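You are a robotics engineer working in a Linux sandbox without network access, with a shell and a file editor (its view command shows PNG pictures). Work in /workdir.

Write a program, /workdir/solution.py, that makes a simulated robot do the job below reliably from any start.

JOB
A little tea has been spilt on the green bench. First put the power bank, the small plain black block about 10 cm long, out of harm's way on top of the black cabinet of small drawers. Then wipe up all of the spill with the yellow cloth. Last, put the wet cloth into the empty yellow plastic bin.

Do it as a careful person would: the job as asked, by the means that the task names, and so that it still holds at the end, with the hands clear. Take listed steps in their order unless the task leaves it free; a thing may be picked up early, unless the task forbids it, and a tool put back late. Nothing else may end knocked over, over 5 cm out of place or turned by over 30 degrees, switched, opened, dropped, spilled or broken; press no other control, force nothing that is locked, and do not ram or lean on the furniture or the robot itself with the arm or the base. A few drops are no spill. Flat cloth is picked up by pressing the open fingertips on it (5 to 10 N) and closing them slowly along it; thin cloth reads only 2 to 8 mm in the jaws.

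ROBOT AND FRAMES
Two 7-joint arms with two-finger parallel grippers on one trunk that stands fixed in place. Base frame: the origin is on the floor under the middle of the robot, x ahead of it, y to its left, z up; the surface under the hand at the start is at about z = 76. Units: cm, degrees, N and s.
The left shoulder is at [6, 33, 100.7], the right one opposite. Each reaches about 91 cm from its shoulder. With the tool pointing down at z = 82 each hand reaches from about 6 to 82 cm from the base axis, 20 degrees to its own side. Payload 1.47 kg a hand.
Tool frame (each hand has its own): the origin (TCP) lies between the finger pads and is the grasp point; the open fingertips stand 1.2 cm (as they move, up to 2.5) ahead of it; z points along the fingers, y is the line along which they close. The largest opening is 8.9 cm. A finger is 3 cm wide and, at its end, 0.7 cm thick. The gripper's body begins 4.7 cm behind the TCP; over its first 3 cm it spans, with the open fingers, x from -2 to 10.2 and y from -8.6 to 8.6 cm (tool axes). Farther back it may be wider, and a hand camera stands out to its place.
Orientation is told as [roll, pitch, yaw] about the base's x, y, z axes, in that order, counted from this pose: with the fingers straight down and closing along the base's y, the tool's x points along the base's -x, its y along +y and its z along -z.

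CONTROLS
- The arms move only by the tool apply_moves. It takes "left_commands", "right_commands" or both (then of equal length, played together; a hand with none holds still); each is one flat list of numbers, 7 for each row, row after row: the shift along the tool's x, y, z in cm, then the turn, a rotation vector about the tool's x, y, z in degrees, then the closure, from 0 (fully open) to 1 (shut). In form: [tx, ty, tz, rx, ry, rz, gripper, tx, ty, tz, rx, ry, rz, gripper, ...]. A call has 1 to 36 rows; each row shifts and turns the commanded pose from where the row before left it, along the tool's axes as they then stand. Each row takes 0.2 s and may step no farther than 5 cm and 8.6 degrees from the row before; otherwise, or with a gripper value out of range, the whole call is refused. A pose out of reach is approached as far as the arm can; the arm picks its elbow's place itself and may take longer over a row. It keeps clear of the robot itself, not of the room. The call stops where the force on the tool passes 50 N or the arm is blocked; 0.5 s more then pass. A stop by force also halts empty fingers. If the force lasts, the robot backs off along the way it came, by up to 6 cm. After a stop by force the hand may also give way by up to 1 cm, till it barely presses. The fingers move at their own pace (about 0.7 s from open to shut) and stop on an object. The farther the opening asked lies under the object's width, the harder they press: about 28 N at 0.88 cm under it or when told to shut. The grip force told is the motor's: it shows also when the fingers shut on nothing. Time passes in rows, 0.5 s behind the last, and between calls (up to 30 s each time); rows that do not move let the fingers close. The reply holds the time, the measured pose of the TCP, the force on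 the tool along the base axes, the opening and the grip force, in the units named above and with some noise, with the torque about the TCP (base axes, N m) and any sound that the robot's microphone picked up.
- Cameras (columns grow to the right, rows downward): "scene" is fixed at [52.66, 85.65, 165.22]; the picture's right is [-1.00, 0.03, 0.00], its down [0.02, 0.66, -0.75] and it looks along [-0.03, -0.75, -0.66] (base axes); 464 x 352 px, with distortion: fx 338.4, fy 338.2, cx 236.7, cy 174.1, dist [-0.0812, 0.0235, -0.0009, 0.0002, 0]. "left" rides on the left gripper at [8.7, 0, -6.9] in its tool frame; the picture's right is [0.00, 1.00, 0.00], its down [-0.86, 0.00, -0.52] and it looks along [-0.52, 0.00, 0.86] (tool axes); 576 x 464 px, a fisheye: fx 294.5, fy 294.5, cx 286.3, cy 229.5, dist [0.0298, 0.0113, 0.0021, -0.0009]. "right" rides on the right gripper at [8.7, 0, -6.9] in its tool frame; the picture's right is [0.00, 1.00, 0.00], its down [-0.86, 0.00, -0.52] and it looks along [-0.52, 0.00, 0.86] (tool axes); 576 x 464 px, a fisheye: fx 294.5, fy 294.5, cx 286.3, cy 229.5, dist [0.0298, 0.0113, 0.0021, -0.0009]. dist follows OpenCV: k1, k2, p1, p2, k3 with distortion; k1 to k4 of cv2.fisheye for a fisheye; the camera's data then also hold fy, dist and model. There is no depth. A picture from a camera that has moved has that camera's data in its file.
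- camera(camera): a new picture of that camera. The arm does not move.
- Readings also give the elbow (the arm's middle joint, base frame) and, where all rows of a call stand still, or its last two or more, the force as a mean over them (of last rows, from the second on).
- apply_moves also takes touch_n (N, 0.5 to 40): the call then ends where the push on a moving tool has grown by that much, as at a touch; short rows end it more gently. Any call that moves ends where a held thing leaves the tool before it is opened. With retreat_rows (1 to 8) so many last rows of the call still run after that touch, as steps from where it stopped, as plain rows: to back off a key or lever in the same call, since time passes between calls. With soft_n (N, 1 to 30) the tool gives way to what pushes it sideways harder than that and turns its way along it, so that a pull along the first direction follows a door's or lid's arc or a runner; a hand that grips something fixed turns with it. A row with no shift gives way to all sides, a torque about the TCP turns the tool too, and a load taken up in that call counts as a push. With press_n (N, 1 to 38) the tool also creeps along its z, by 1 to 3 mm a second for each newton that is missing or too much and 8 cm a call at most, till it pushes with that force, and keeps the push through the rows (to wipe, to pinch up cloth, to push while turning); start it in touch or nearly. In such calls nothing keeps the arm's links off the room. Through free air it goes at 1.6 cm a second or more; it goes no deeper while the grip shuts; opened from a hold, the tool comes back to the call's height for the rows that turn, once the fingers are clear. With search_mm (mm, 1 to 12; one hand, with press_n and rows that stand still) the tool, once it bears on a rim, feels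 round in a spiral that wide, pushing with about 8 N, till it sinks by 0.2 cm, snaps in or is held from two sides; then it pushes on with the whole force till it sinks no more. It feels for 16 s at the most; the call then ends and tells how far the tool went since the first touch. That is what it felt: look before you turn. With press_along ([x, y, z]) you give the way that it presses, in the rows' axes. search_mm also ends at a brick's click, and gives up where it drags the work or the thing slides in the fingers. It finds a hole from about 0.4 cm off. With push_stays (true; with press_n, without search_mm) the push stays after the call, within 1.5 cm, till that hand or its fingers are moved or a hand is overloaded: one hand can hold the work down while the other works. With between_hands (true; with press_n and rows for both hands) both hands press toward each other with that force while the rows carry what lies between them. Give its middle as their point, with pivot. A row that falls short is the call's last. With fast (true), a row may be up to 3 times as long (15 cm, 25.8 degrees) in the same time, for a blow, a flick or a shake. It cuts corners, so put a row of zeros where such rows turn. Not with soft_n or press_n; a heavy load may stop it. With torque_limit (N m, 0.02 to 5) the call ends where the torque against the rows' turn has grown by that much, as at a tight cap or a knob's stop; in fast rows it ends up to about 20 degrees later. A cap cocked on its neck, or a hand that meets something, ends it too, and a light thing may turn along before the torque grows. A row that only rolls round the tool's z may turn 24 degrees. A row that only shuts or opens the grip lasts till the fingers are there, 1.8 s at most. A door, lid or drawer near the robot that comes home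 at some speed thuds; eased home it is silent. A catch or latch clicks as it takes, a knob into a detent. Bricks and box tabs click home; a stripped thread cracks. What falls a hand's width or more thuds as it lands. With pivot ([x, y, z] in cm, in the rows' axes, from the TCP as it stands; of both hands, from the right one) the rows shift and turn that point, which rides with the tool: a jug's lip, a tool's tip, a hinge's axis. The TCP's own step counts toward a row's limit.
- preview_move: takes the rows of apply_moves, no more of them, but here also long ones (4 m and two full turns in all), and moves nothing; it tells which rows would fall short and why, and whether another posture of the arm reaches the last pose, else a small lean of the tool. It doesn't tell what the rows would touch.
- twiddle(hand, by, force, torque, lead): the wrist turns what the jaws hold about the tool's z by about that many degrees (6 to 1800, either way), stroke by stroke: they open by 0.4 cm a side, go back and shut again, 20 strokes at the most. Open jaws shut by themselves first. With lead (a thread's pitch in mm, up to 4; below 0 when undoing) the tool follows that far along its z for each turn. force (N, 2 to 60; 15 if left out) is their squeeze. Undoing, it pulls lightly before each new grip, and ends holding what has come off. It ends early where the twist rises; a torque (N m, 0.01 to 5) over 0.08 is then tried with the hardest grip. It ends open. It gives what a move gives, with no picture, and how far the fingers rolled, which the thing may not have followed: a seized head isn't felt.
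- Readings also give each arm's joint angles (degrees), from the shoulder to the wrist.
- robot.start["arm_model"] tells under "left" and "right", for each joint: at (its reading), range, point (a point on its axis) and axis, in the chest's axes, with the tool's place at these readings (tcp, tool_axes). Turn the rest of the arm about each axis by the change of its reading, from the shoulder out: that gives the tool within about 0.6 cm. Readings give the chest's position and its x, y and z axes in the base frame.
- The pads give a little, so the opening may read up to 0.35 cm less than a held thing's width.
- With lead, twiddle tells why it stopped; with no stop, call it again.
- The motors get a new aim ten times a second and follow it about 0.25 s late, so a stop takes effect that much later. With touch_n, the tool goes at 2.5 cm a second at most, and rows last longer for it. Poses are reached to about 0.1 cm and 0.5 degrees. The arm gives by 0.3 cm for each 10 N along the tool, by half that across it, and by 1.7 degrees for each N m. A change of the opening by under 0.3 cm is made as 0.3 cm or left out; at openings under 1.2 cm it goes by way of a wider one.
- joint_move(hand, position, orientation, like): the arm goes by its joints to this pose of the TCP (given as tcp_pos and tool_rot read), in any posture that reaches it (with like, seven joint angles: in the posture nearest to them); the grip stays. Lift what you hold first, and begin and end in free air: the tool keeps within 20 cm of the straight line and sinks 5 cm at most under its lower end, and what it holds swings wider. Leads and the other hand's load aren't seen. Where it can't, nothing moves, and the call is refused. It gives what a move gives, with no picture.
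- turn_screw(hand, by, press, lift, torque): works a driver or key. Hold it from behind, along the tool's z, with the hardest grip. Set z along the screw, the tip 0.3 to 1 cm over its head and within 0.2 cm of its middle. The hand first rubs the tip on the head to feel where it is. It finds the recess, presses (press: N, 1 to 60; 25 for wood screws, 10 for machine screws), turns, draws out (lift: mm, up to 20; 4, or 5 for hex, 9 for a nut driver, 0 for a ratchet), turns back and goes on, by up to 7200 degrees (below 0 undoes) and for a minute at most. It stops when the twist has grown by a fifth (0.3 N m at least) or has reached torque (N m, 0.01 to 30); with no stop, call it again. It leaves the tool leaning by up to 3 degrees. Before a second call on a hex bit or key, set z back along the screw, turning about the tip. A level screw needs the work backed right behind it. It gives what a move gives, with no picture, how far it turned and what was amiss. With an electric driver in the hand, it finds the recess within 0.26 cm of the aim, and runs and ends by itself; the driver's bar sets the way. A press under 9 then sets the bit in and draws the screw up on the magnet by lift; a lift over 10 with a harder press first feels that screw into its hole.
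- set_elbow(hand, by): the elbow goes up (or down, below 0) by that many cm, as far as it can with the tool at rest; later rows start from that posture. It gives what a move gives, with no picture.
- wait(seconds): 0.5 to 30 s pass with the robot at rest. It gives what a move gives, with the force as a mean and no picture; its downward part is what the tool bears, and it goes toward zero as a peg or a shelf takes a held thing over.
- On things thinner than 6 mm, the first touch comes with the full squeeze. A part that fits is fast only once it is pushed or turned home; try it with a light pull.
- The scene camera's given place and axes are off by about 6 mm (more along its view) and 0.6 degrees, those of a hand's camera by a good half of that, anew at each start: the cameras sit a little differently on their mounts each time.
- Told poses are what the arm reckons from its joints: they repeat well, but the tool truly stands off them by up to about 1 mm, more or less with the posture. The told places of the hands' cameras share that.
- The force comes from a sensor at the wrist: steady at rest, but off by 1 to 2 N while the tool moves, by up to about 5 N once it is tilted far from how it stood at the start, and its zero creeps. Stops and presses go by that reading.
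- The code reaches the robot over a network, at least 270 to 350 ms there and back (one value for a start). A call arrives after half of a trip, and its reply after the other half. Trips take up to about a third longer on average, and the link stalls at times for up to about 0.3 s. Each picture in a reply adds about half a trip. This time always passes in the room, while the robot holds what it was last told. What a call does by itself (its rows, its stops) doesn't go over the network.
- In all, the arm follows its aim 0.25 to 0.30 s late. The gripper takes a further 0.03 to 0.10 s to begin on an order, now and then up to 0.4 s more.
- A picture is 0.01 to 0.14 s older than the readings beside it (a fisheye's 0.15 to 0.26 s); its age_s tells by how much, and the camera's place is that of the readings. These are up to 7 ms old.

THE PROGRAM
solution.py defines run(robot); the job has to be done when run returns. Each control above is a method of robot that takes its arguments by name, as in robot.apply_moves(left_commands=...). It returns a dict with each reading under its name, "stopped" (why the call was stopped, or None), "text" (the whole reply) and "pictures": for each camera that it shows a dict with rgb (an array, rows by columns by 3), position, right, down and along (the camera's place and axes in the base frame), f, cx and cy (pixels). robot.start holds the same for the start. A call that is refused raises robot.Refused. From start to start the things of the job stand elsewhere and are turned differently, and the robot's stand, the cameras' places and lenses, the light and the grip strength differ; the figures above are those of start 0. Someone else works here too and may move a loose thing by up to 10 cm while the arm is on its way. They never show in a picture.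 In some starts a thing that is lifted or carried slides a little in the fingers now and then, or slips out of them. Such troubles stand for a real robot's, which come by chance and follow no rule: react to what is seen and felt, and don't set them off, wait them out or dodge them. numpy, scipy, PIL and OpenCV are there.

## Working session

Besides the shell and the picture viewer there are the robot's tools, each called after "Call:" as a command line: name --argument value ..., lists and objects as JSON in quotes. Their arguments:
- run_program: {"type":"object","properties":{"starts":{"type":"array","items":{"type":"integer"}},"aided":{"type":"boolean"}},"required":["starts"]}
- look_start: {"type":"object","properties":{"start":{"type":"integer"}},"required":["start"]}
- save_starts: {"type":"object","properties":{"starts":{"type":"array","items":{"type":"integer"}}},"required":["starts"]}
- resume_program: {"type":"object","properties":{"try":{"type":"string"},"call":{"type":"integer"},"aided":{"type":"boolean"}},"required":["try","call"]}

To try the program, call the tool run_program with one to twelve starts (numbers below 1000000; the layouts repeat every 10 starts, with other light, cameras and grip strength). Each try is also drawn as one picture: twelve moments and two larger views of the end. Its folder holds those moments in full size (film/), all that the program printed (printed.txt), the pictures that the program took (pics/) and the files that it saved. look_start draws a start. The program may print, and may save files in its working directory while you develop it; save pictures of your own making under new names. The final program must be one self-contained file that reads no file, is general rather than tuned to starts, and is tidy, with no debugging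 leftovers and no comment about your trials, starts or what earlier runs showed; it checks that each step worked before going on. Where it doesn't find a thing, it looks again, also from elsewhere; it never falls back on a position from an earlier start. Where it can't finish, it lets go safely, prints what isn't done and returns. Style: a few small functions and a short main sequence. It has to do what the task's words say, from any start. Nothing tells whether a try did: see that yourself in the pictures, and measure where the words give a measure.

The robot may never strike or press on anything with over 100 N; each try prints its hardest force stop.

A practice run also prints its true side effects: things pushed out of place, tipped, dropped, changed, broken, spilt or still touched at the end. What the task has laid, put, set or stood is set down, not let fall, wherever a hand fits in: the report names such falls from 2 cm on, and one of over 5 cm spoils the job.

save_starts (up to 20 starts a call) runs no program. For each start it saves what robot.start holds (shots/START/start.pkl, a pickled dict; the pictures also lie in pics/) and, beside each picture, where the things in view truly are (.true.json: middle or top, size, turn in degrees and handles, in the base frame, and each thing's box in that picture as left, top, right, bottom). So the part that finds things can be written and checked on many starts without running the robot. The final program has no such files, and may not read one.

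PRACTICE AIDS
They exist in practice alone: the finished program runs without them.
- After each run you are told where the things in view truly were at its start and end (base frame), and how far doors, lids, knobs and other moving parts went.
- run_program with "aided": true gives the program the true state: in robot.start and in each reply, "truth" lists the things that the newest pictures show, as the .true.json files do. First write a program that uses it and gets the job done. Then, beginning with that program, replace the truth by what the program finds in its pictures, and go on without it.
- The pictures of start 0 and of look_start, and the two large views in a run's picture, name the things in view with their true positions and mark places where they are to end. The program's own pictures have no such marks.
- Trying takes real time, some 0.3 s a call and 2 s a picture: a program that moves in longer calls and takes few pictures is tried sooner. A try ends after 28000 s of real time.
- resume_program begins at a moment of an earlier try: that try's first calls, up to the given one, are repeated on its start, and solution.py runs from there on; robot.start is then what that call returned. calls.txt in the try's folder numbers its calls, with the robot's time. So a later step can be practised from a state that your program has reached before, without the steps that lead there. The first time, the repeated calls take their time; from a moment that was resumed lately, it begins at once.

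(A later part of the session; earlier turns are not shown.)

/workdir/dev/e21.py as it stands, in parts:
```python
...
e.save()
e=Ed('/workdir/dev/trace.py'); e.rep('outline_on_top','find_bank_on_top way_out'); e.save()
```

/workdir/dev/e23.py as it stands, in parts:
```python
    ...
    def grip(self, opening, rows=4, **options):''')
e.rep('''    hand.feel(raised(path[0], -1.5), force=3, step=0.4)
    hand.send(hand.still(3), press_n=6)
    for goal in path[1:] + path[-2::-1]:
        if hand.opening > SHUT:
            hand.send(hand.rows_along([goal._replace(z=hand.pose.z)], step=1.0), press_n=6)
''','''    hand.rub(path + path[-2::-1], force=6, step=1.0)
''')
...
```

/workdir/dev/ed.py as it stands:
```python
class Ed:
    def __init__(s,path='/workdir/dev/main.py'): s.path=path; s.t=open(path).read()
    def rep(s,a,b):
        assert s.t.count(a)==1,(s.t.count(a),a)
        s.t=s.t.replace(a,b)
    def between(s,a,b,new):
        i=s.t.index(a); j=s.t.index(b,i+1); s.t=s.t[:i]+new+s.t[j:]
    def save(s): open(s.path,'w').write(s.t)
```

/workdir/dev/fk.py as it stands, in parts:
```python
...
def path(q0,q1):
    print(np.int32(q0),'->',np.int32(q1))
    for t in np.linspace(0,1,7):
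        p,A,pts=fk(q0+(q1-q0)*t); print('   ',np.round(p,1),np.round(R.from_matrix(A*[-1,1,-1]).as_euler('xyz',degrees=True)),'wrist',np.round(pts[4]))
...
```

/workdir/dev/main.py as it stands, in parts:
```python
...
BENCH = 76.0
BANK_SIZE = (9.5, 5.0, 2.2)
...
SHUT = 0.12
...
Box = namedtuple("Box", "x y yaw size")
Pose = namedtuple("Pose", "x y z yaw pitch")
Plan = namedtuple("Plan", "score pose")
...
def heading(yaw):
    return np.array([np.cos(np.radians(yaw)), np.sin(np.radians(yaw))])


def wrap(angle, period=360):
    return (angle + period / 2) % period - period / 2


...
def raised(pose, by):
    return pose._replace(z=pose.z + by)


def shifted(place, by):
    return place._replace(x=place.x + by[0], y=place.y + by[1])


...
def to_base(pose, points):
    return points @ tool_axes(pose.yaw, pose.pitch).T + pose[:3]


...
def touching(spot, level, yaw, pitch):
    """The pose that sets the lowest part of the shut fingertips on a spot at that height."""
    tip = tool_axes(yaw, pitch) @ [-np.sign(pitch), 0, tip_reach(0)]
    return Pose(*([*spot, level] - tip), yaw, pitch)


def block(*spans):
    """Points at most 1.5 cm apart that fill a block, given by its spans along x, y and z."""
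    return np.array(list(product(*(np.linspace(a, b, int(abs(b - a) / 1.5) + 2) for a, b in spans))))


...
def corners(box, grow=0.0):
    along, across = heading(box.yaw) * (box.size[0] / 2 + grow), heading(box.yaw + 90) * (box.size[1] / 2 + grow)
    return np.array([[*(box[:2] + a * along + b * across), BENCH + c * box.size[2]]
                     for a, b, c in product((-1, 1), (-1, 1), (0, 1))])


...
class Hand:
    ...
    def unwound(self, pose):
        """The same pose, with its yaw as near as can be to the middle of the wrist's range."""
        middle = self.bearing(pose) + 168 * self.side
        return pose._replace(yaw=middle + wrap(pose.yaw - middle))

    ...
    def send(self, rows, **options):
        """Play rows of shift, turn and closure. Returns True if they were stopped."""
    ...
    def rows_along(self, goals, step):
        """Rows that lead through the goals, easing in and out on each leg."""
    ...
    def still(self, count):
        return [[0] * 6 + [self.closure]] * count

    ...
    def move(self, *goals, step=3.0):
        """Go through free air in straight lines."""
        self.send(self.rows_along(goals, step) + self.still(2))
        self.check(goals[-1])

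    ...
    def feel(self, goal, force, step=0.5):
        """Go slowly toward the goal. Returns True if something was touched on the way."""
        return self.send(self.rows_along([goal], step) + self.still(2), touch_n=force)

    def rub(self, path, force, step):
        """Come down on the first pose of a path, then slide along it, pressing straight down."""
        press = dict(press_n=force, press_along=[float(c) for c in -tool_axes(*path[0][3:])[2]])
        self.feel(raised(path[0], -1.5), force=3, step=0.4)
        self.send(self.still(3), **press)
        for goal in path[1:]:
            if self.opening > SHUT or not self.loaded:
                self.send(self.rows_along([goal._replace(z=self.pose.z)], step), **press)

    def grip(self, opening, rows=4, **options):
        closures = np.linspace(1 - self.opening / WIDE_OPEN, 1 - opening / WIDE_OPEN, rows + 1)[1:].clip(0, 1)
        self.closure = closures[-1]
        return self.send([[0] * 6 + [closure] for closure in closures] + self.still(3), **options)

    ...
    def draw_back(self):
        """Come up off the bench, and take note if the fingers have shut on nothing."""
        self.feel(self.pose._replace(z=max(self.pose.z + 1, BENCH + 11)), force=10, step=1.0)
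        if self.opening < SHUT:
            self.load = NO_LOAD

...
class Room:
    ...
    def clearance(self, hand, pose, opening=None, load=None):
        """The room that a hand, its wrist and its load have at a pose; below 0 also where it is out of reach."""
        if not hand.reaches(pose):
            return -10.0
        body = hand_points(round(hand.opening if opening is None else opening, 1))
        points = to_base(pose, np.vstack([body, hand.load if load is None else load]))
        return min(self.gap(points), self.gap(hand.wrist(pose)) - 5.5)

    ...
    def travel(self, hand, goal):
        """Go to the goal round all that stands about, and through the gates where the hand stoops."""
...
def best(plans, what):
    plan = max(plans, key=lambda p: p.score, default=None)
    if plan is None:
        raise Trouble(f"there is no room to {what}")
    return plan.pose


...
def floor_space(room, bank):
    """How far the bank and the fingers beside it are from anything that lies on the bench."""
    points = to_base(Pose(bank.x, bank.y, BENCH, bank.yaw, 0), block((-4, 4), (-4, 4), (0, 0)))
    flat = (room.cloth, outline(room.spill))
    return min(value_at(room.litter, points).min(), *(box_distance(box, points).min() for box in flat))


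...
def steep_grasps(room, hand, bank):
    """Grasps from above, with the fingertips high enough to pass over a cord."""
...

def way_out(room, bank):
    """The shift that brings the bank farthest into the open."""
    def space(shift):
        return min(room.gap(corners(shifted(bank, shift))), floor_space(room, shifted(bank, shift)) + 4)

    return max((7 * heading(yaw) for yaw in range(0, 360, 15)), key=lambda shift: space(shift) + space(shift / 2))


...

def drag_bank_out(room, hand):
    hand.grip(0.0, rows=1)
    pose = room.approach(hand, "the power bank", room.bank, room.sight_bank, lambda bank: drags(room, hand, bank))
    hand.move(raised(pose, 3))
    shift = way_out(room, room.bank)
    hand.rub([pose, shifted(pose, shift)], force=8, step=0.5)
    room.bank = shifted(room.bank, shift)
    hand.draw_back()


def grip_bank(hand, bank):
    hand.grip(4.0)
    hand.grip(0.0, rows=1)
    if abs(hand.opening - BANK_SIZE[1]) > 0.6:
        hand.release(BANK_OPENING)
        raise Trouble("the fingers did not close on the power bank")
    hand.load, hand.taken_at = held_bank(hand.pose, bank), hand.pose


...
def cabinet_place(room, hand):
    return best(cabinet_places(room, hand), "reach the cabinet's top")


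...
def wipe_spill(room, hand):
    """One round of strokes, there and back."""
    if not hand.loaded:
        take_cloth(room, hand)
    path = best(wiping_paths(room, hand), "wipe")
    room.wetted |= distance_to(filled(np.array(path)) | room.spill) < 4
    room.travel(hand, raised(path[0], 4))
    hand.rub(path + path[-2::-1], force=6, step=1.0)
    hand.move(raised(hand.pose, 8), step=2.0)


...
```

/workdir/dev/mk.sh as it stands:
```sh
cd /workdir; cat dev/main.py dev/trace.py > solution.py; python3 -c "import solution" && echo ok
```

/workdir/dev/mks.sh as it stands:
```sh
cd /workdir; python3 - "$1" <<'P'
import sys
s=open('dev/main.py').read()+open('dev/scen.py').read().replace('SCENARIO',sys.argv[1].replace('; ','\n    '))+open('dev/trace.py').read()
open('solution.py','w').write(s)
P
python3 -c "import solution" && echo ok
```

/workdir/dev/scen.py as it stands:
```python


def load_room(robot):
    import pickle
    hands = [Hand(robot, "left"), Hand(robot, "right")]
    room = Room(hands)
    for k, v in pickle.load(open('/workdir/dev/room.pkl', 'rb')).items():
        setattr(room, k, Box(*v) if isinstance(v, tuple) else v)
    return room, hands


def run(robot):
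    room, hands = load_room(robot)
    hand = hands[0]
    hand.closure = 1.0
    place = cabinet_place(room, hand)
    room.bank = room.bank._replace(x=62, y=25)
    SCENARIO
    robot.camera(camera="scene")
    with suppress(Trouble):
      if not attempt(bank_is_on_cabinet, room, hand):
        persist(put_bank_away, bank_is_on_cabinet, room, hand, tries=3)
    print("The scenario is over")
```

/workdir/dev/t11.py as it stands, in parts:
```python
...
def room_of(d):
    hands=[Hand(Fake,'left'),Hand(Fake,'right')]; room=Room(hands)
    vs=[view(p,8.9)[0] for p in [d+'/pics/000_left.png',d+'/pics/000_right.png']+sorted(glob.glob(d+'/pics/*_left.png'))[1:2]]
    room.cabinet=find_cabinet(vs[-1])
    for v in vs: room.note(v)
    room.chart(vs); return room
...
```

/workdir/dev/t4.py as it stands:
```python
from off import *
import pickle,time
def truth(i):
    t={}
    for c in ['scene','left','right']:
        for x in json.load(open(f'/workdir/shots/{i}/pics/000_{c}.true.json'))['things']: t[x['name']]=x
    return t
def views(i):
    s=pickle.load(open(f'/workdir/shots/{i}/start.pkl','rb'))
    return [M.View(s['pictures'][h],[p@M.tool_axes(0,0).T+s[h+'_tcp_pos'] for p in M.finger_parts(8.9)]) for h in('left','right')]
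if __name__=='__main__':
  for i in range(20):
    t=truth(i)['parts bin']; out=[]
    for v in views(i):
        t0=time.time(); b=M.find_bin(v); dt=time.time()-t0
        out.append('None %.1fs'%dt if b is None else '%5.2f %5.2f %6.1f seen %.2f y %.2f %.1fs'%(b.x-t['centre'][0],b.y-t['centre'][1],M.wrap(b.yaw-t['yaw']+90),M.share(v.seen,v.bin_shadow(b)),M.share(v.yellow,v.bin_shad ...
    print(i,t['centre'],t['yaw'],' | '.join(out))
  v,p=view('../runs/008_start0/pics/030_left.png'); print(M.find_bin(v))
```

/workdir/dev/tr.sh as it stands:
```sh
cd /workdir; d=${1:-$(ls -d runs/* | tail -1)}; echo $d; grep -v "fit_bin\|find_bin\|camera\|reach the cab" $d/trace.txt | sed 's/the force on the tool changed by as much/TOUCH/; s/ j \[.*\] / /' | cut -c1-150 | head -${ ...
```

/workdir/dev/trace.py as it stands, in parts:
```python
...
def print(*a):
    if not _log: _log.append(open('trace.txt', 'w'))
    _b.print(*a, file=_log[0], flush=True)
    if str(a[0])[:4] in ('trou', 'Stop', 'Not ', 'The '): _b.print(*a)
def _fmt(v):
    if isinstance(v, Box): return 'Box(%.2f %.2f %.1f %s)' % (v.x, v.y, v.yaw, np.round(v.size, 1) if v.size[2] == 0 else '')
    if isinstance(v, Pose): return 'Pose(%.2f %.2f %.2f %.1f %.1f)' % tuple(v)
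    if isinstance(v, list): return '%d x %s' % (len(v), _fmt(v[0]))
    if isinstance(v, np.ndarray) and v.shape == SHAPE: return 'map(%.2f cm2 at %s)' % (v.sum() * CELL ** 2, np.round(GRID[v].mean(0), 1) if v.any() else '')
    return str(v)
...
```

```bash
cd /workdir/dev; cat > e24.py <<'E'
from ed import Ed
e=Ed()
e.between('def way_out(room, bank):','def grip_bank','''def pushes(room, hand, bank):
    """Strokes of the shut fingertips, square to one of the bank's sides, that bring it farther into the open."""
    for side, turn, pitch in product(range(4), range(4), (0, -15, 15, -30, 30)):
        way = heading(bank.yaw + 90 * side)
        behind = bank[:2] - way * (BANK_SIZE[side % 2] / 2 + 3)
        start = hand.unwound(touching(behind, BENCH + 0.7, bank.yaw + 90 * turn, pitch))
        end, goal = shifted(start, 12 * way), shifted(bank, 10 * way)
        gap = min(room.clearance(hand, pose) for pose in (raised(start, 8), start, shifted(start, 6 * way), end))
        space = room.gap(corners(goal)), room.gap(corners(shifted(goal, 15 * way)))
        if gap > 0.3 and space[0] > room.gap(corners(bank)) - 1 and floor_space(room, goal) > 0:
            yield Plan(min(gap, 2) + min(space[0], 8) + min(space[1], 8) / 4 - abs(pitch) / 30, (start, end, goal))


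def push_bank_out(room, hand):
    """Move the bank on where it lies too near something for the fingers to get round it."""
    hand.grip(0.0, rows=1)
    start, end, room.bank = best(pushes(room, hand, room.bank), "push the power bank out")
    room.travel(hand, raised(start, 8))
    hand.move(raised(start, 3))
    if not hand.feel(start, force=5):
        hand.feel(end, force=6)
    hand.draw_back()


''')
e.rep('drag_bank_out(room, hand)\n    hand.release','push_bank_out(room, hand)\n    hand.release')
e.between('    def rub(self, path, force, step):','    def grip(self','')
e.rep('''    hand.rub(path + path[-2::-1], force=6, step=1.0)
''','''    hand.feel(raised(path[0], -1.5), force=3, step=0.4)
    hand.send(hand.still(3), press_n=6)
    for goal in path[1:] + path[-2::-1]:
        if hand.opening > SHUT:
            hand.send(hand.rows_along([goal._replace(z=hand.pose.z)], step=1.0), press_n=6)
''')
e.save()
e=Ed('/workdir/dev/trace.py'); e.rep(' way_out',''); e.rep("    if isinstance(v, list)","    if type(v) is tuple: return ' '.join(map(_fmt, v))\n    if isinstance(v, list)"); e.save()
E
python3 e24.py; grep -n "" ../runs/023_start30/calls.txt | sed -n 26,32p; sh mks.sh 'hand.grip(0, 1); room.bank = Box(71.6, 19.5, 90, BANK_SIZE); take_bank(room, hand, 52); return'
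```

```text
26:26 73.9 s apply_moves
27:27 76.5 s apply_moves
28:28 80.3 s apply_moves
29:29 83.4 s apply_moves
30:30 83.7 s camera
31:31 86.1 s apply_moves
32:32 94.1 s apply_moves
ok
```

Call:
resume_program --try "023_start30" --call 29

```text
start 30: the program crashed; ended at 89 s after 5 calls; force stops 0; side effects: none; picture: runs/025_start30/film.png
truly, at the start (base frame, cm): power bank middle [53.7, 35.0, 77.1], turned 107.0 degrees; parts cabinet top top [83.5, 3.0, 106.0], turned -90.0 degrees; microfibre cloth middle [34.4, 2.7, 76.3], its own corners [[28.5, 9.0, 76.5], [28.4, -2.6, 76.5], [39.9, -3.5, 76.3], [40.1, 8.2, 76.3]], 100% lying open; parts bin middle [60.7, -2.5, 82.2], turned 38.0 degrees
truly, at the end (base frame, cm): power bank middle [71.7, 19.2, 77.1], turned -90.0 degrees; parts cabinet top top [83.5, 3.0, 106.0], turned -90.0 degrees; microfibre cloth middle [34.4, 2.7, 76.3], its own corners [[28.5, 9.0, 76.5], [28.4, -2.6, 76.5], [39.9, -3.5, 76.3], [40.1, 8.2, 76.3]], 100% lying open; parts bin middle [60.7, -2.5, 82.2], turned 38.0 degrees; top left parts cabinet drawer middle [83.0, 17.5, 100.8], slid to 0.0 (shut 0.0, open 12.5); second left parts cabinet drawer middle [83.0, 17.5, 93.5], slid to 0.0 (shut 0.0, open 12.5); top second parts cabinet drawer middle [83.0, 7.8, 100.8], slid to 0.0 (shut 0.0, open 12.5); earphone jack middle [46.6, 35.0, 76.3], turned -90.0 degrees; second second parts cabinet drawer middle [83.0, 7.8, 93.5], slid to 0.0 (shut 0.0, open 12.5); third left parts cabinet drawer middle [83.0, 17.5, 86.2], slid to 0.0 (shut 0.0, open 12.5); third second parts cabinet drawer middle [83.0, 7.8, 86.2], slid to 0.0 (shut 0.0, open 12.5); bottom left parts cabinet drawer middle [83.0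, 17.5, 78.9], slid to 0.0 (shut 0.0, open 12.5); top third parts cabinet drawer middle [83.0, -1.9, 100.8], slid to 0.0 (shut 0.0, open 12.5); second third parts cabinet drawer middle [83.0, -1.9, 93.5], slid to 0.0 (shut 0.0, open 12.5); bottom second parts cabinet drawer middle [83.0, 7.8, 78.9], slid to 0.0 (shut 0.0, open 12.5); third third parts cabinet drawer middle [83.0, -1.9, 86.2], slid to 0.0 (shut 0.0, open 12.5)
truly, parts that move: top left parts cabinet drawer slides from 0 (shut) to 125 (open) mm: 0 at the start, 0 to 0 on the way, 0 at the end; second left parts cabinet drawer slides from 0 (shut) to 125 (open) mm: 0 at the start, 0 to 0 on the way, 0 at the end; top second parts cabinet drawer slides from 0 (shut) to 125 (open) mm: 0 at the start, 0 to 0 on the way, 0 at the end; third left parts cabinet drawer slides from 0 (shut) to 125 (open) mm: 0 at the start, 0 to 0 on the way, 0 at the end; second second parts cabinet drawer slides from 0 (shut) to 125 (open) mm: 0 at the start, 0 to 0 on the way, 0 at the end; third second parts cabinet drawer slides from 0 (shut) to 125 (open) mm: 0 at the start, 0 to 0 on the way, 0 at the end; bottom left parts cabinet drawer slides from 0 (shut) to 125 (open) mm: 0 at the start, 0 to 0 on the way, 0 at the end; second third parts cabinet drawer slides from 0 (shut) to 125 (open) mm: 0 at the start, 0 to 0 on the way, 0 at the end
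Traceback (most recent call last):
  File "solution.py", line 1105, in run
    _run(Proxy())
    ~~~~^^^^^^^^^
  File "solution.py", line 1050, in run
    take_bank(room, hand, 52)
    ~~~~~~~~~^^^^^^^^^^^^^^^^
  File "solution.py", line 751, in take_bank
    push_bank_out(room, hand)
    ~~~~~~~~~~~~~^^^^^^^^^^^^
  File "solution.py", line 727, in push_bank_out
    start, end, room.bank = best(pushes(room, hand, room.bank), "push the power bank out")
                            ~~~~^^^^^^^^^^^^^^^^^^^^^^^^^^^^^^^^^^^^^^^^^^^^^^^^^^^^^^^^^^
  File "solution.py", line 1076, in g
    r = f(*a, **k); print('  ', name, [x for x in a if isinstance(x, str)] or '', '->', _fmt(r)); return r
  File "solution.py", line 622, in best
    raise Trouble(f"there is no room to {what}")
<run_path>.Trouble: there is no room to push the power bank out
```

```bash
sh /workdir/dev/tr.sh
```

```text
runs/025_start30
1 t87 l n4  [56.03, 20.03, 100.04] [0.1, -14.9, 0.1] o 0.0 F [0.0, -0.2, 0.0]  
2 t89 l n4  [56.03, 20.03, 100.04] [0.1, -14.9, 0.1] o 0.0 F [-0.1, -0.4, 0.0]  
```

```bash
cd /workdir/dev; cat > e25.py <<'E'
from ed import Ed
e=Ed()
e.rep("product(range(4), range(4), (0, -15, 15, -30, 30))","product(range(4), range(0, 360, 30), (0, -15, 15, -30, 30))")
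e.rep("bank.yaw + 90 * turn, pitch))","bank.yaw + turn, pitch))")
e.rep("- abs(pitch) / 30, (start","- abs(pitch) / 30 - abs(wrap(turn, 90)) / 30, (start")
e.save()
E
python3 e25.py; cat > t14.py <<'E'
from t11 import *
def one(a):
    d,i=a
    room=room_of('../runs/'+d); hand=room.hands[0]; hand.opening=0.0; rng=np.random.default_rng(i); b0=room.bank
    res={}
    for kind in ('moved','fell'):
        n=[0,0,0]; bad=[]
        while sum(n)<40:
            if kind=='moved':
                r=10*np.sqrt(rng.random()); b=shifted(b0,r*heading(rng.random()*360))
            else:
                place=cabinet_place(room,hand); t=rng.random(); p=np.array([58,31])*(1-t)+t*np.array(place[:2])+rng.normal(0,3,2)
                b=Box(*p,170+rng.normal(0,35),BANK_SIZE)
            pts=to_base(Pose(b.x,b.y,BENCH+1,b.yaw,0),block((-4.75,4.75),(-2.5,2.5),(0,0)))
            if room.gap(pts)<0.2: continue
            if any(steep_grasps(room,hand,b)): n[0]+=1
            elif any(pushes(room,hand,b)): n[1]+=1
            else: n[2]+=1; bad.append(tuple(int(v) for v in b[:3]))
        res[kind]=(n,bad[:3])
    return d,res
if __name__=='__main__':
    ds='019_start30 013_start11 019_start32 013_start13 018_start24 019_start35 019_start36 012_start7 019_start38 018_start29'.split()
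    for r in Pool(2).imap(one,[(d,i) for i,d in enumerate(ds)]): print(r)
E
time python3 t14.py
```

```text
('019_start30', {'moved': ([40, 0, 0], []), 'fell': ([38, 2, 0], [])})
('013_start11', {'moved': ([40, 0, 0], []), 'fell': ([40, 0, 0], [])})
('019_start32', {'moved': ([40, 0, 0], []), 'fell': ([40, 0, 0], [])})
('013_start13', {'moved': ([38, 2, 0], []), 'fell': ([39, 1, 0], [])})
('018_start24', {'moved': ([40, 0, 0], []), 'fell': ([37, 3, 0], [])})
('019_start35', {'moved': ([40, 0, 0], []), 'fell': ([40, 0, 0], [])})
('019_start36', {'moved': ([37, 3, 0], []), 'fell': ([33, 4, 3], [(64, 13, 147), (80, 14, 182), (68, 10, 130)])})
('012_start7', {'moved': ([40, 0, 0], []), 'fell': ([40, 0, 0], [])})
('019_start38', {'moved': ([40, 0, 0], []), 'fell': ([40, 0, 0], [])})
('018_start29', {'moved': ([40, 0, 0], []), 'fell': ([39, 0, 1], [(69, 11, 172)])})
real	0m28.002s
user	0m50.335s
sys	0m0.201s
```

```bash
cd /workdir/dev; sh mks.sh 'hand.grip(0, 1); room.bank = Box(71.6, 19.5, 90, BANK_SIZE); attempt(lambda r, h: take_bank(r, h, 52), room, hand); return'; python3 - <<'E'
from t11 import *
room=room_of('../runs/019_start30'); hand=room.hands[0]; hand.opening=0
for p in sorted(pushes(room,hand,Box(71.6,19.5,90,BANK_SIZE)),key=lambda p:-p.score)[:5]: print(round(p.score,2),np.round(p.pose[0]),np.round(p.pose[2][:2]))
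E
```

```text
ok
```

Call:
resume_program --try "023_start30" --call 29

```text
start 30: the program ran to its end; ended at 91 s after 6 calls; force stops 0; side effects: none; picture: runs/026_start30/film.png
truly, at the start (base frame, cm): power bank middle [53.7, 35.0, 77.1], turned 107.0 degrees; parts cabinet top top [83.5, 3.0, 106.0], turned -90.0 degrees; microfibre cloth middle [34.4, 2.7, 76.3], its own corners [[28.5, 9.0, 76.5], [28.4, -2.6, 76.5], [39.9, -3.5, 76.3], [40.1, 8.2, 76.3]], 100% lying open; parts bin middle [60.7, -2.5, 82.2], turned 38.0 degrees
truly, at the end (base frame, cm): power bank middle [71.7, 19.2, 77.1], turned -90.0 degrees; parts cabinet top top [83.5, 3.0, 106.0], turned -90.0 degrees; microfibre cloth middle [34.4, 2.7, 76.3], its own corners [[28.5, 9.0, 76.5], [28.4, -2.6, 76.5], [39.9, -3.5, 76.3], [40.1, 8.2, 76.3]], 100% lying open; parts bin middle [60.7, -2.5, 82.2], turned 38.0 degrees; top left parts cabinet drawer middle [83.0, 17.5, 100.8], slid to 0.0 (shut 0.0, open 12.5); second left parts cabinet drawer middle [83.0, 17.5, 93.5], slid to 0.0 (shut 0.0, open 12.5); top second parts cabinet drawer middle [83.0, 7.8, 100.8], slid to 0.0 (shut 0.0, open 12.5); second second parts cabinet drawer middle [83.0, 7.8, 93.5], slid to 0.0 (shut 0.0, open 12.5); earphone jack middle [46.6, 35.0, 76.3], turned -90.0 degrees; third left parts cabinet drawer middle [83.0, 17.5, 86.2], slid to 0.0 (shut 0.0, open 12.5); third second parts cabinet drawer middle [83.0, 7.8, 86.2], slid to 0.0 (shut 0.0, open 12.5); top third parts cabinet drawer middle [83.0, -1.9, 100.8], slid to 0.0 (shut 0.0, open 12.5); bottom left parts cabinet drawer middle [83.0, 17.5, 78.9], slid to 0.0 (shut 0.0, open 12.5); second third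 parts cabinet drawer middle [83.0, -1.9, 93.5], slid to 0.0 (shut 0.0, open 12.5); bottom second parts cabinet drawer middle [83.0, 7.8, 78.9], slid to 0.0 (shut 0.0, open 12.5); third third parts cabinet drawer middle [83.0, -1.9, 86.2], slid to 0.0 (shut 0.0, open 12.5)
truly, parts that move: top left parts cabinet drawer slides from 0 (shut) to 125 (open) mm: 0 at the start, 0 to 0 on the way, 0 at the end; second left parts cabinet drawer slides from 0 (shut) to 125 (open) mm: 0 at the start, 0 to 0 on the way, 0 at the end; top second parts cabinet drawer slides from 0 (shut) to 125 (open) mm: 0 at the start, 0 to 0 on the way, 0 at the end; third left parts cabinet drawer slides from 0 (shut) to 125 (open) mm: 0 at the start, 0 to 0 on the way, 0 at the end; second second parts cabinet drawer slides from 0 (shut) to 125 (open) mm: 0 at the start, 0 to 0 on the way, 0 at the end; third second parts cabinet drawer slides from 0 (shut) to 125 (open) mm: 0 at the start, 0 to 0 on the way, 0 at the end; bottom left parts cabinet drawer slides from 0 (shut) to 125 (open) mm: 0 at the start, 0 to 0 on the way, 0 at the end; second third parts cabinet drawer slides from 0 (shut) to 125 (open) mm: 0 at the start, 0 to 0 on the way, 0 at the end
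trouble: there is no room to push the power bank out
```

```bash
sh /workdir/dev/tr.sh
```

```text
runs/026_start30
1 t87 l n4  [56.03, 20.03, 100.04] [0.1, -14.9, 0.1] o 0.0 F [-0.1, -0.2, 0.1]  
2 t89 l n4  [56.03, 20.03, 100.04] [0.1, -14.9, 0.1] o 0.0 F [0.0, -0.2, 0.0]  
trouble: there is no room to push the power bank out
3 t91 l n4 {'touch_n': 10} [56.03, 20.02, 101.02] [0.1, -14.9, 0.1] o 0.0 F [0.1, -0.3, -0.1]  
```

```bash
cd /workdir/dev; sh mks.sh 'hand.grip(0, 1); room.bank = Box(64.0, 19.4, 90, BANK_SIZE); attempt(push_bank_out, room, hand); return'; python3 - <<'E'
from t11 import *
room=room_of('../runs/019_start30'); hand=room.hands[0]; hand.opening=0
for b in (Box(64,19.4,90,BANK_SIZE),Box(69,19.5,90,BANK_SIZE),Box(70,16,120,BANK_SIZE),Box(70,16,60,BANK_SIZE)):
  print(b[:3],any(steep_grasps(room,hand,b)))
  for p in sorted(pushes(room,hand,b),key=lambda p:-p.score)[:2]: print(round(p.score,2),np.round(p.pose[0]),np.round(p.pose[2][:2]))
E
```

```text
ok
(64, 19.4, 90) True
9.11 [64. 12. 79. 90. 30.] [64. 29.]
9.11 [ 64.  12.  79. 270. -30.] [64. 29.]
(69, 19.5, 90) False
3.45 [ 69.  12.  79. 120.  30.] [69. 30.]
3.45 [ 69.  12.  79. 300. -30.] [69. 30.]
(70, 16, 120) False
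(70, 16, 60) False
```

Call:
resume_program --try "023_start30" --call 26

```text
start 30: the program ran to its end; ended at 97 s after 10 calls; force stops 0; side effects: none; picture: runs/027_start30/film.png
truly, at the start (base frame, cm): power bank middle [53.7, 35.0, 77.1], turned 107.0 degrees; parts cabinet top top [83.5, 3.0, 106.0], turned -90.0 degrees; microfibre cloth middle [34.4, 2.7, 76.3], its own corners [[28.5, 9.0, 76.5], [28.4, -2.6, 76.5], [39.9, -3.5, 76.3], [40.1, 8.2, 76.3]], 100% lying open; parts bin middle [60.7, -2.5, 82.2], turned 38.0 degrees
truly, at the end (base frame, cm): power bank middle [64.1, 22.2, 77.1], turned -90.0 degrees; parts cabinet top top [83.5, 3.0, 106.0], turned -90.0 degrees; microfibre cloth middle [34.4, 2.7, 76.3], its own corners [[28.5, 9.0, 76.5], [28.4, -2.6, 76.5], [39.9, -3.5, 76.3], [40.1, 8.2, 76.3]], 100% lying open; parts bin middle [60.7, -2.5, 82.2], turned 38.0 degrees; third left parts cabinet drawer middle [83.0, 17.5, 86.2], slid to 0.0 (shut 0.0, open 12.5); second left parts cabinet drawer middle [83.0, 17.5, 93.5], slid to 0.0 (shut 0.0, open 12.5); bottom left parts cabinet drawer middle [83.0, 17.5, 78.9], slid to 0.0 (shut 0.0, open 12.5); third second parts cabinet drawer middle [83.0, 7.8, 86.2], slid to 0.0 (shut 0.0, open 12.5); second second parts cabinet drawer middle [83.0, 7.8, 93.5], slid to 0.0 (shut 0.0, open 12.5); bottom second parts cabinet drawer middle [83.0, 7.8, 78.9], slid to 0.0 (shut 0.0, open 12.5); top left parts cabinet drawer middle [83.0, 17.5, 100.8], slid to 0.0 (shut 0.0, open 12.5); top second parts cabinet drawer middle [83.0, 7.8, 100.8], slid to 0.0 (shut 0.0, open 12.5); third third parts cabinet drawer middle [83.0, -1.9, 86.2], slid to 0.0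 (shut 0.0, open 12.5); second third parts cabinet drawer middle [83.0, -1.9, 93.5], slid to 0.0 (shut 0.0, open 12.5); bottom third parts cabinet drawer middle [83.0, -1.9, 78.9], slid to 0.0 (shut 0.0, open 12.5); earphone jack middle [46.6, 35.0, 76.3], turned -90.0 degrees
truly, parts that move: top left parts cabinet drawer slides from 0 (shut) to 125 (open) mm: 0 at the start, 0 to 0 on the way, 0 at the end; second left parts cabinet drawer slides from 0 (shut) to 125 (open) mm: 0 at the start, 0 to 0 on the way, 0 at the end; top second parts cabinet drawer slides from 0 (shut) to 125 (open) mm: 0 at the start, 0 to 0 on the way, 0 at the end; third left parts cabinet drawer slides from 0 (shut) to 125 (open) mm: 0 at the start, 0 to 0 on the way, 0 at the end; second second parts cabinet drawer slides from 0 (shut) to 125 (open) mm: 0 at the start, 0 to 0 on the way, 0 at the end; third second parts cabinet drawer slides from 0 (shut) to 125 (open) mm: 0 at the start, 0 to 0 on the way, 0 at the end; bottom left parts cabinet drawer slides from 0 (shut) to 125 (open) mm: 0 at the start, 0 to 0 on the way, 0 at the end; second third parts cabinet drawer slides from 0 (shut) to 125 (open) mm: 0 at the start, 0 to 0 on the way, 0 at the end
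```

```bash
sh /workdir/dev/tr.sh
```

```text
runs/027_start30
1 t78 l n4  [56.02, 21.14, 99.95] [0.0, -14.8, 0.0] o 0.0 F [-0.1, -0.5, 0.0]  
2 t79 l n4  [56.02, 21.14, 99.94] [0.0, -14.8, 0.0] o 0.0 F [-0.3, -0.5, -0.1]  
   best ['push the power bank out'] -> Pose(64.00 12.00 79.30 90.0 30.0) Pose(64.00 24.00 79.30 90.0 30.0) Box(64.00 29.40 90.0 )
3 t85 l n21  [64.01, 11.93, 87.42] [-0.2, 29.8, 89.7] o 0.0 F [-0.3, 0.7, -0.6]  
4 t87 l n4  [64.02, 12.01, 82.22] [-0.3, 30.1, 90.1] o 0.0 F [-0.3, 0.3, -0.5]  
5 t89 l n8 {'touch_n': 5} [63.95, 12.05, 79.33] [-0.2, 30.1, 89.6] o 0.0 F [-0.3, 0.9, -0.3]  
6 t92 l n26 {'touch_n': 6} [64.08, 16.12, 79.41] [0.5, 30.1, 90.0] o 0.0 F [-0.1, 0.5, -0.4] TOUCH 
7 t97 l n10 {'touch_n': 10} [64.01, 16.02, 86.9] [0.0, 29.8, 90.3] o 0.0 F [-0.1, 0.7, -0.6]  
```

```bash
cd /workdir/dev; sed -i 's/        hand.feel(end, force=6)/        hand.feel(end, force=20)/' main.py; sh mk.sh
```

```text
ok
```

Call:
run_program --starts '[31,33,34,37,39,46]'

```text
start 31: the program ran to its end; ended at 246 s after 91 calls; force stops 0; side effects: none; picture: runs/028_start31/film.png
truly, at the start (base frame, cm): power bank middle [48.5, 15.8, 77.1], turned -71.0 degrees; parts cabinet top top [83.5, -2.0, 106.0], turned -90.0 degrees; microfibre cloth middle [34.4, -2.3, 76.3], its own corners [[28.5, 4.0, 76.5], [28.4, -7.6, 76.5], [39.9, -8.5, 76.3], [40.1, 3.2, 76.3]], 100% lying open; parts bin middle [59.2, -15.8, 82.2], turned 170.0 degrees
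truly, at the end (base frame, cm): power bank middle [83.6, -0.1, 107.1], turned -15.0 degrees; parts cabinet top top [83.5, -2.0, 106.0], turned -90.0 degrees; microfibre cloth middle [59.0, -17.4, 77.3], its own corners [[60.5, -23.5, 76.7], [63.3, -12.8, 76.7], [56.9, -11.8, 76.7], [55.3, -21.9, 76.7]], 57% lying open; parts bin middle [59.2, -15.8, 82.3], turned 170.0 degrees; tea bottle cap middle [43.3, 60.7, 93.3], turned -162.0 degrees; used blue glove middle [36.7, 47.0, 81.3]; teal scrap pail middle [36.4, 47.4, 81.3], turned -90.0 degrees; tea bottle middle [43.3, 60.7, 85.0], turned -162.0 degrees
truly, parts that move: top left parts cabinet drawer slides from 0 (shut) to 125 (open) mm: 0 at the start, 0 to 0 on the way, 0 at the end; top second parts cabinet drawer slides from 0 (shut) to 125 (open) mm: 0 at the start, 0 to 0 on the way, 0 at the end; second left parts cabinet drawer slides from 0 (shut) to 125 (open) mm: 0 at the start, 0 to 0 on the way, 0 at the end; second second parts cabinet drawer slides from 0 (shut) to 125 (open) mm: 0 at the start, 0 to 0 on the way, 0 at the end; top third parts cabinet drawer slides from 0 (shut) to 125 (open) mm: 0 at the start, 0 to 0 on the way, 0 at the end; third left parts cabinet drawer slides from 0 (shut) to 125 (open) mm: 0 at the start, 0 to 0 on the way, 0 at the end; bottom left parts cabinet drawer slides from 0 (shut) to 125 (open) mm: 0 at the start, 0 to 0 on the way, 0 at the end; third second parts cabinet drawer slides from 0 (shut) to 125 (open) mm: 0 at the start, 0 to 0 on the way, 0 at the end
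The job is done.

start 33: the program ran to its end; ended at 263 s after 100 calls; force stops 0; side effects: none; picture: runs/028_start33/film.png
truly, at the start (base frame, cm): power bank middle [72.0, 15.5, 77.1], turned 7.0 degrees; parts cabinet top top [83.5, -7.0, 106.0], turned -90.0 degrees; microfibre cloth middle [34.4, -7.3, 76.3], its own corners [[28.5, -1.0, 76.5], [28.4, -12.6, 76.5], [39.9, -13.5, 76.3], [40.1, -1.8, 76.3]], 100% lying open; parts bin middle [53.5, -19.6, 82.2], turned -151.0 degrees
truly, at the end (base frame, cm): power bank middle [83.3, -1.9, 107.1], turned -15.0 degrees; parts cabinet top top [83.5, -7.0, 106.0], turned -90.0 degrees; microfibre cloth middle [55.5, -20.4, 77.5], its own corners [[49.3, -16.1, 76.9], [54.6, -24.7, 76.9], [60.7, -24.9, 76.7], [55.6, -15.5, 76.7]], 56% lying open; parts bin middle [53.5, -19.6, 82.3], turned -151.0 degrees; tea bottle cap middle [43.3, 55.7, 93.3], turned -162.0 degrees; used blue glove middle [36.7, 42.0, 81.3]; tea bottle middle [43.3, 55.7, 85.0], turned -162.0 degrees; teal scrap pail middle [36.4, 42.4, 81.3], turned -90.0 degrees; phone middle [30.6, 54.8, 76.4], turned -102.0 degrees
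truly, parts that move: top left parts cabinet drawer slides from 0 (shut) to 125 (open) mm: 0 at the start, 0 to 0 on the way, 0 at the end; top second parts cabinet drawer slides from 0 (shut) to 125 (open) mm: 0 at the start, 0 to 0 on the way, 0 at the end; second left parts cabinet drawer slides from 0 (shut) to 125 (open) mm: 0 at the start, 0 to 0 on the way, 0 at the end; third left parts cabinet drawer slides from 0 (shut) to 125 (open) mm: 0 at the start, 0 to 0 on the way, 0 at the end; bottom left parts cabinet drawer slides from 0 (shut) to 125 (open) mm: 0 at the start, 0 to 0 on the way, 0 at the end; third second parts cabinet drawer slides from 0 (shut) to 125 (open) mm: 0 at the start, 0 to 0 on the way, 0 at the end; second second parts cabinet drawer slides from 0 (shut) to 125 (open) mm: 0 at the start, 0 to 0 on the way, 0 at the end; bottom second parts cabinet drawer slides from 0 (shut) to 125 (open) mm: 0 at the start, 0 to 0 on the way, 0 at the end
The job is done.

start 34: the program ran to its end; ended at 291 s after 111 calls; force stops 0; side effects: none; picture: runs/028_start34/film.png
truly, at the start (base frame, cm): power bank middle [54.6, 20.0, 77.1], turned 42.0 degrees; parts cabinet top top [83.5, -7.0, 106.0], turned -90.0 degrees; microfibre cloth middle [34.4, -7.3, 76.3], its own corners [[28.5, -1.0, 76.5], [28.4, -12.6, 76.5], [39.9, -13.5, 76.3], [40.1, -1.8, 76.3]], 100% lying open; parts bin middle [59.5, -18.1, 82.2], turned -12.0 degrees
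truly, at the end (base frame, cm): power bank middle [83.4, -2.2, 107.1], turned -16.0 degrees; parts cabinet top top [83.5, -7.0, 106.0], turned -90.0 degrees; microfibre cloth middle [59.5, -16.8, 77.4], its own corners [[58.7, -10.5, 76.7], [54.0, -20.1, 77.3], [62.4, -23.0, 76.7], [61.2, -12.1, 76.7]], 53% lying open; parts bin middle [59.5, -18.1, 82.3], turned -12.0 degrees; tea bottle cap middle [43.3, 55.7, 93.3], turned -162.0 degrees; used blue glove middle [36.7, 42.0, 81.3]; tea bottle middle [43.3, 55.7, 85.0], turned -162.0 degrees; teal scrap pail middle [36.4, 42.4, 81.3], turned -90.0 degrees; phone middle [30.6, 54.8, 76.4], turned -102.0 degrees
truly, parts that move: top left parts cabinet drawer slides from 0 (shut) to 125 (open) mm: 0 at the start, 0 to 0 on the way, 0 at the end; top second parts cabinet drawer slides from 0 (shut) to 125 (open) mm: 0 at the start, 0 to 0 on the way, 0 at the end; second left parts cabinet drawer slides from 0 (shut) to 125 (open) mm: 0 at the start, 0 to 0 on the way, 0 at the end; third left parts cabinet drawer slides from 0 (shut) to 125 (open) mm: 0 at the start, 0 to 0 on the way, 0 at the end; bottom left parts cabinet drawer slides from 0 (shut) to 125 (open) mm: 0 at the start, 0 to 0 on the way, 0 at the end; third second parts cabinet drawer slides from 0 (shut) to 125 (open) mm: 0 at the start, 0 to 0 on the way, 0 at the end; second second parts cabinet drawer slides from 0 (shut) to 125 (open) mm: 0 at the start, 0 to 0 on the way, 0 at the end; bottom second parts cabinet drawer slides from 0 (shut) to 125 (open) mm: 0 at the start, 0 to 0 on the way, 0 at the end
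trouble: the left hand has lost its load
The job is done.

start 37: the program ran to its end; ended at 277 s after 108 calls; force stops 0; side effects: none; picture: runs/028_start37/film.png
truly, at the start (base frame, cm): power bank middle [57.2, 9.9, 77.1], turned -154.0 degrees; parts cabinet top top [88.5, -7.0, 106.0], turned -90.0 degrees; microfibre cloth middle [39.4, -7.3, 76.3], its own corners [[33.5, -1.0, 76.5], [33.4, -12.6, 76.5], [44.9, -13.5, 76.3], [45.1, -1.8, 76.3]], 100% lying open; parts bin middle [59.5, -18.4, 82.2], turned 80.0 degrees
truly, at the end (base frame, cm): power bank middle [87.3, 4.6, 107.1], turned 164.0 degrees; parts cabinet top top [88.5, -7.0, 106.0], turned -90.0 degrees; microfibre cloth middle [60.3, -19.9, 77.1], its own corners [[56.2, -13.3, 77.0], [56.5, -24.0, 76.8], [65.2, -22.3, 76.7], [66.1, -18.0, 76.7]], 70% lying open; parts bin middle [59.5, -18.4, 82.3], turned 80.0 degrees; tea bottle cap middle [48.3, 55.7, 93.3], turned -162.0 degrees; used blue glove middle [41.7, 42.0, 81.3]; tea bottle middle [48.3, 55.7, 85.0], turned -162.0 degrees; teal scrap pail middle [41.4, 42.4, 81.3], turned -90.0 degrees; phone middle [35.6, 54.8, 76.4], turned -102.0 degrees
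truly, parts that move: top left parts cabinet drawer slides from 0 (shut) to 125 (open) mm: 0 at the start, 0 to 0 on the way, 0 at the end; third left parts cabinet drawer slides from 0 (shut) to 125 (open) mm: 0 at the start, 0 to 0 on the way, 0 at the end; second left parts cabinet drawer slides from 0 (shut) to 125 (open) mm: 0 at the start, 0 to 0 on the way, 0 at the end; bottom left parts cabinet drawer slides from 0 (shut) to 125 (open) mm: 0 at the start, 0 to 0 on the way, 0 at the end; third second parts cabinet drawer slides from 0 (shut) to 125 (open) mm: 0 at the start, 0 to 0 on the way, 0 at the end; second second parts cabinet drawer slides from 0 (shut) to 125 (open) mm: 0 at the start, 0 to 0 on the way, 0 at the end; bottom second parts cabinet drawer slides from 0 (shut) to 125 (open) mm: 0 at the start, 0 to 0 on the way, 0 at the end; top second parts cabinet drawer slides from 0 (shut) to 125 (open) mm: 0 at the start, 0 to 0 on the way, 0 at the end
trouble: the fingers did not close on the power bank
The job is done.

start 39: the program ran to its end; ended at 249 s after 95 calls; force stops 0; side effects: none; picture: runs/028_start39/film.png
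truly, at the start (base frame, cm): power bank middle [51.4, 12.2, 77.1], turned 136.0 degrees; parts cabinet top top [83.5, 3.0, 106.0], turned -90.0 degrees; microfibre cloth middle [34.4, 2.7, 76.3], its own corners [[28.5, 9.0, 76.5], [28.4, -2.6, 76.5], [39.9, -3.5, 76.3], [40.1, 8.2, 76.3]], 100% lying open; parts bin middle [59.7, -4.6, 82.2], turned 92.0 degrees
truly, at the end (base frame, cm): power bank middle [83.9, 3.8, 107.1], turned 167.0 degrees; parts cabinet top top [83.5, 3.0, 106.0], turned -90.0 degrees; microfibre cloth middle [61.1, -4.9, 77.6], its own corners [[55.2, -8.1, 76.8], [65.8, -7.1, 76.6], [65.0, -1.1, 76.6], [55.9, -4.2, 76.7]], 49% lying open; parts bin middle [59.7, -4.6, 82.3], turned 92.0 degrees; tea bottle cap middle [43.3, 65.7, 93.3], turned -162.0 degrees; used blue glove middle [36.7, 52.0, 81.3]; teal scrap pail middle [36.4, 52.4, 81.3], turned -90.0 degrees; tea bottle middle [43.3, 65.7, 85.0], turned -162.0 degrees
truly, parts that move: top left parts cabinet drawer slides from 0 (shut) to 125 (open) mm: 0 at the start, 0 to 0 on the way, 0 at the end; top second parts cabinet drawer slides from 0 (shut) to 125 (open) mm: 0 at the start, 0 to 0 on the way, 0 at the end; second left parts cabinet drawer slides from 0 (shut) to 125 (open) mm: 0 at the start, 0 to 0 on the way, 0 at the end; top third parts cabinet drawer slides from 0 (shut) to 125 (open) mm: 0 at the start, 0 to 0 on the way, 0 at the end; second second parts cabinet drawer slides from 0 (shut) to 125 (open) mm: 0 at the start, 0 to 0 on the way, 0 at the end; third second parts cabinet drawer slides from 0 (shut) to 125 (open) mm: 0 at the start, 0 to 0 on the way, 0 at the end; third left parts cabinet drawer slides from 0 (shut) to 125 (open) mm: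 0 at the start, 0 to 0 on the way, 0 at the end; bottom second parts cabinet drawer slides from 0 (shut) to 125 (open) mm: 0 at the start, 0 to 0 on the way, 0 at the end
The job is done.

start 46: the program ran to its end; ended at 263 s after 104 calls; force stops 0; side effects: none; picture: runs/028_start46/film.png
truly, at the start (base frame, cm): power bank middle [54.8, 26.4, 77.1], turned 41.0 degrees; parts cabinet top top [83.5, -7.0, 106.0], turned -90.0 degrees; microfibre cloth middle [34.4, -7.3, 76.3], its own corners [[28.5, -1.0, 76.5], [28.4, -12.6, 76.5], [39.9, -13.5, 76.3], [40.1, -1.8, 76.3]], 100% lying open; parts bin middle [55.3, 1.8, 82.2], turned -153.0 degrees
truly, at the end (base frame, cm): power bank middle [83.8, -0.4, 107.1], turned -16.0 degrees; parts cabinet top top [83.5, -7.0, 106.0], turned -90.0 degrees; microfibre cloth middle [55.7, 3.9, 77.1], its own corners [[52.7, 8.4, 76.7], [52.7, -2.2, 76.7], [60.1, -0.7, 76.7], [54.4, 9.4, 76.7]], 64% lying open; parts bin middle [55.3, 1.8, 82.3], turned -153.0 degrees; tea bottle cap middle [43.3, 55.7, 93.3], turned -162.0 degrees; used blue glove middle [36.7, 42.0, 81.3]; tea bottle middle [43.3, 55.7, 85.0], turned -162.0 degrees; teal scrap pail middle [36.4, 42.4, 81.3], turned -90.0 degrees; earphone middle [29.3, 41.2, 76.7], turned -85.0 degrees; phone middle [30.6, 54.8, 76.4], turned -102.0 degrees
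truly, parts that move: top left parts cabinet drawer slides from 0 (shut) to 125 (open) mm: 0 at the start, 0 to 0 on the way, 0 at the end; top second parts cabinet drawer slides from 0 (shut) to 125 (open) mm: 0 at the start, 0 to 0 on the way, 0 at the end; second left parts cabinet drawer slides from 0 (shut) to 125 (open) mm: 0 at the start, 0 to 0 on the way, 0 at the end; third left parts cabinet drawer slides from 0 (shut) to 125 (open) mm: 0 at the start, 0 to 0 on the way, 0 at the end; bottom left parts cabinet drawer slides from 0 (shut) to 125 (open) mm: 0 at the start, 0 to 0 on the way, 0 at the end; third second parts cabinet drawer slides from 0 (shut) to 125 (open) mm: 0 at the start, 0 to 0 on the way, 0 at the end; bottom second parts cabinet drawer slides from 0 (shut) to 125 (open) mm: 0 at the start, 0 to 0 on the way, 0 at the end; second second parts cabinet drawer slides from 0 (shut) to 125 (open) mm: 0 at the start, 0 to 0 on the way, 0 at the end
trouble: the left hand has lost its load
The job is done.
```

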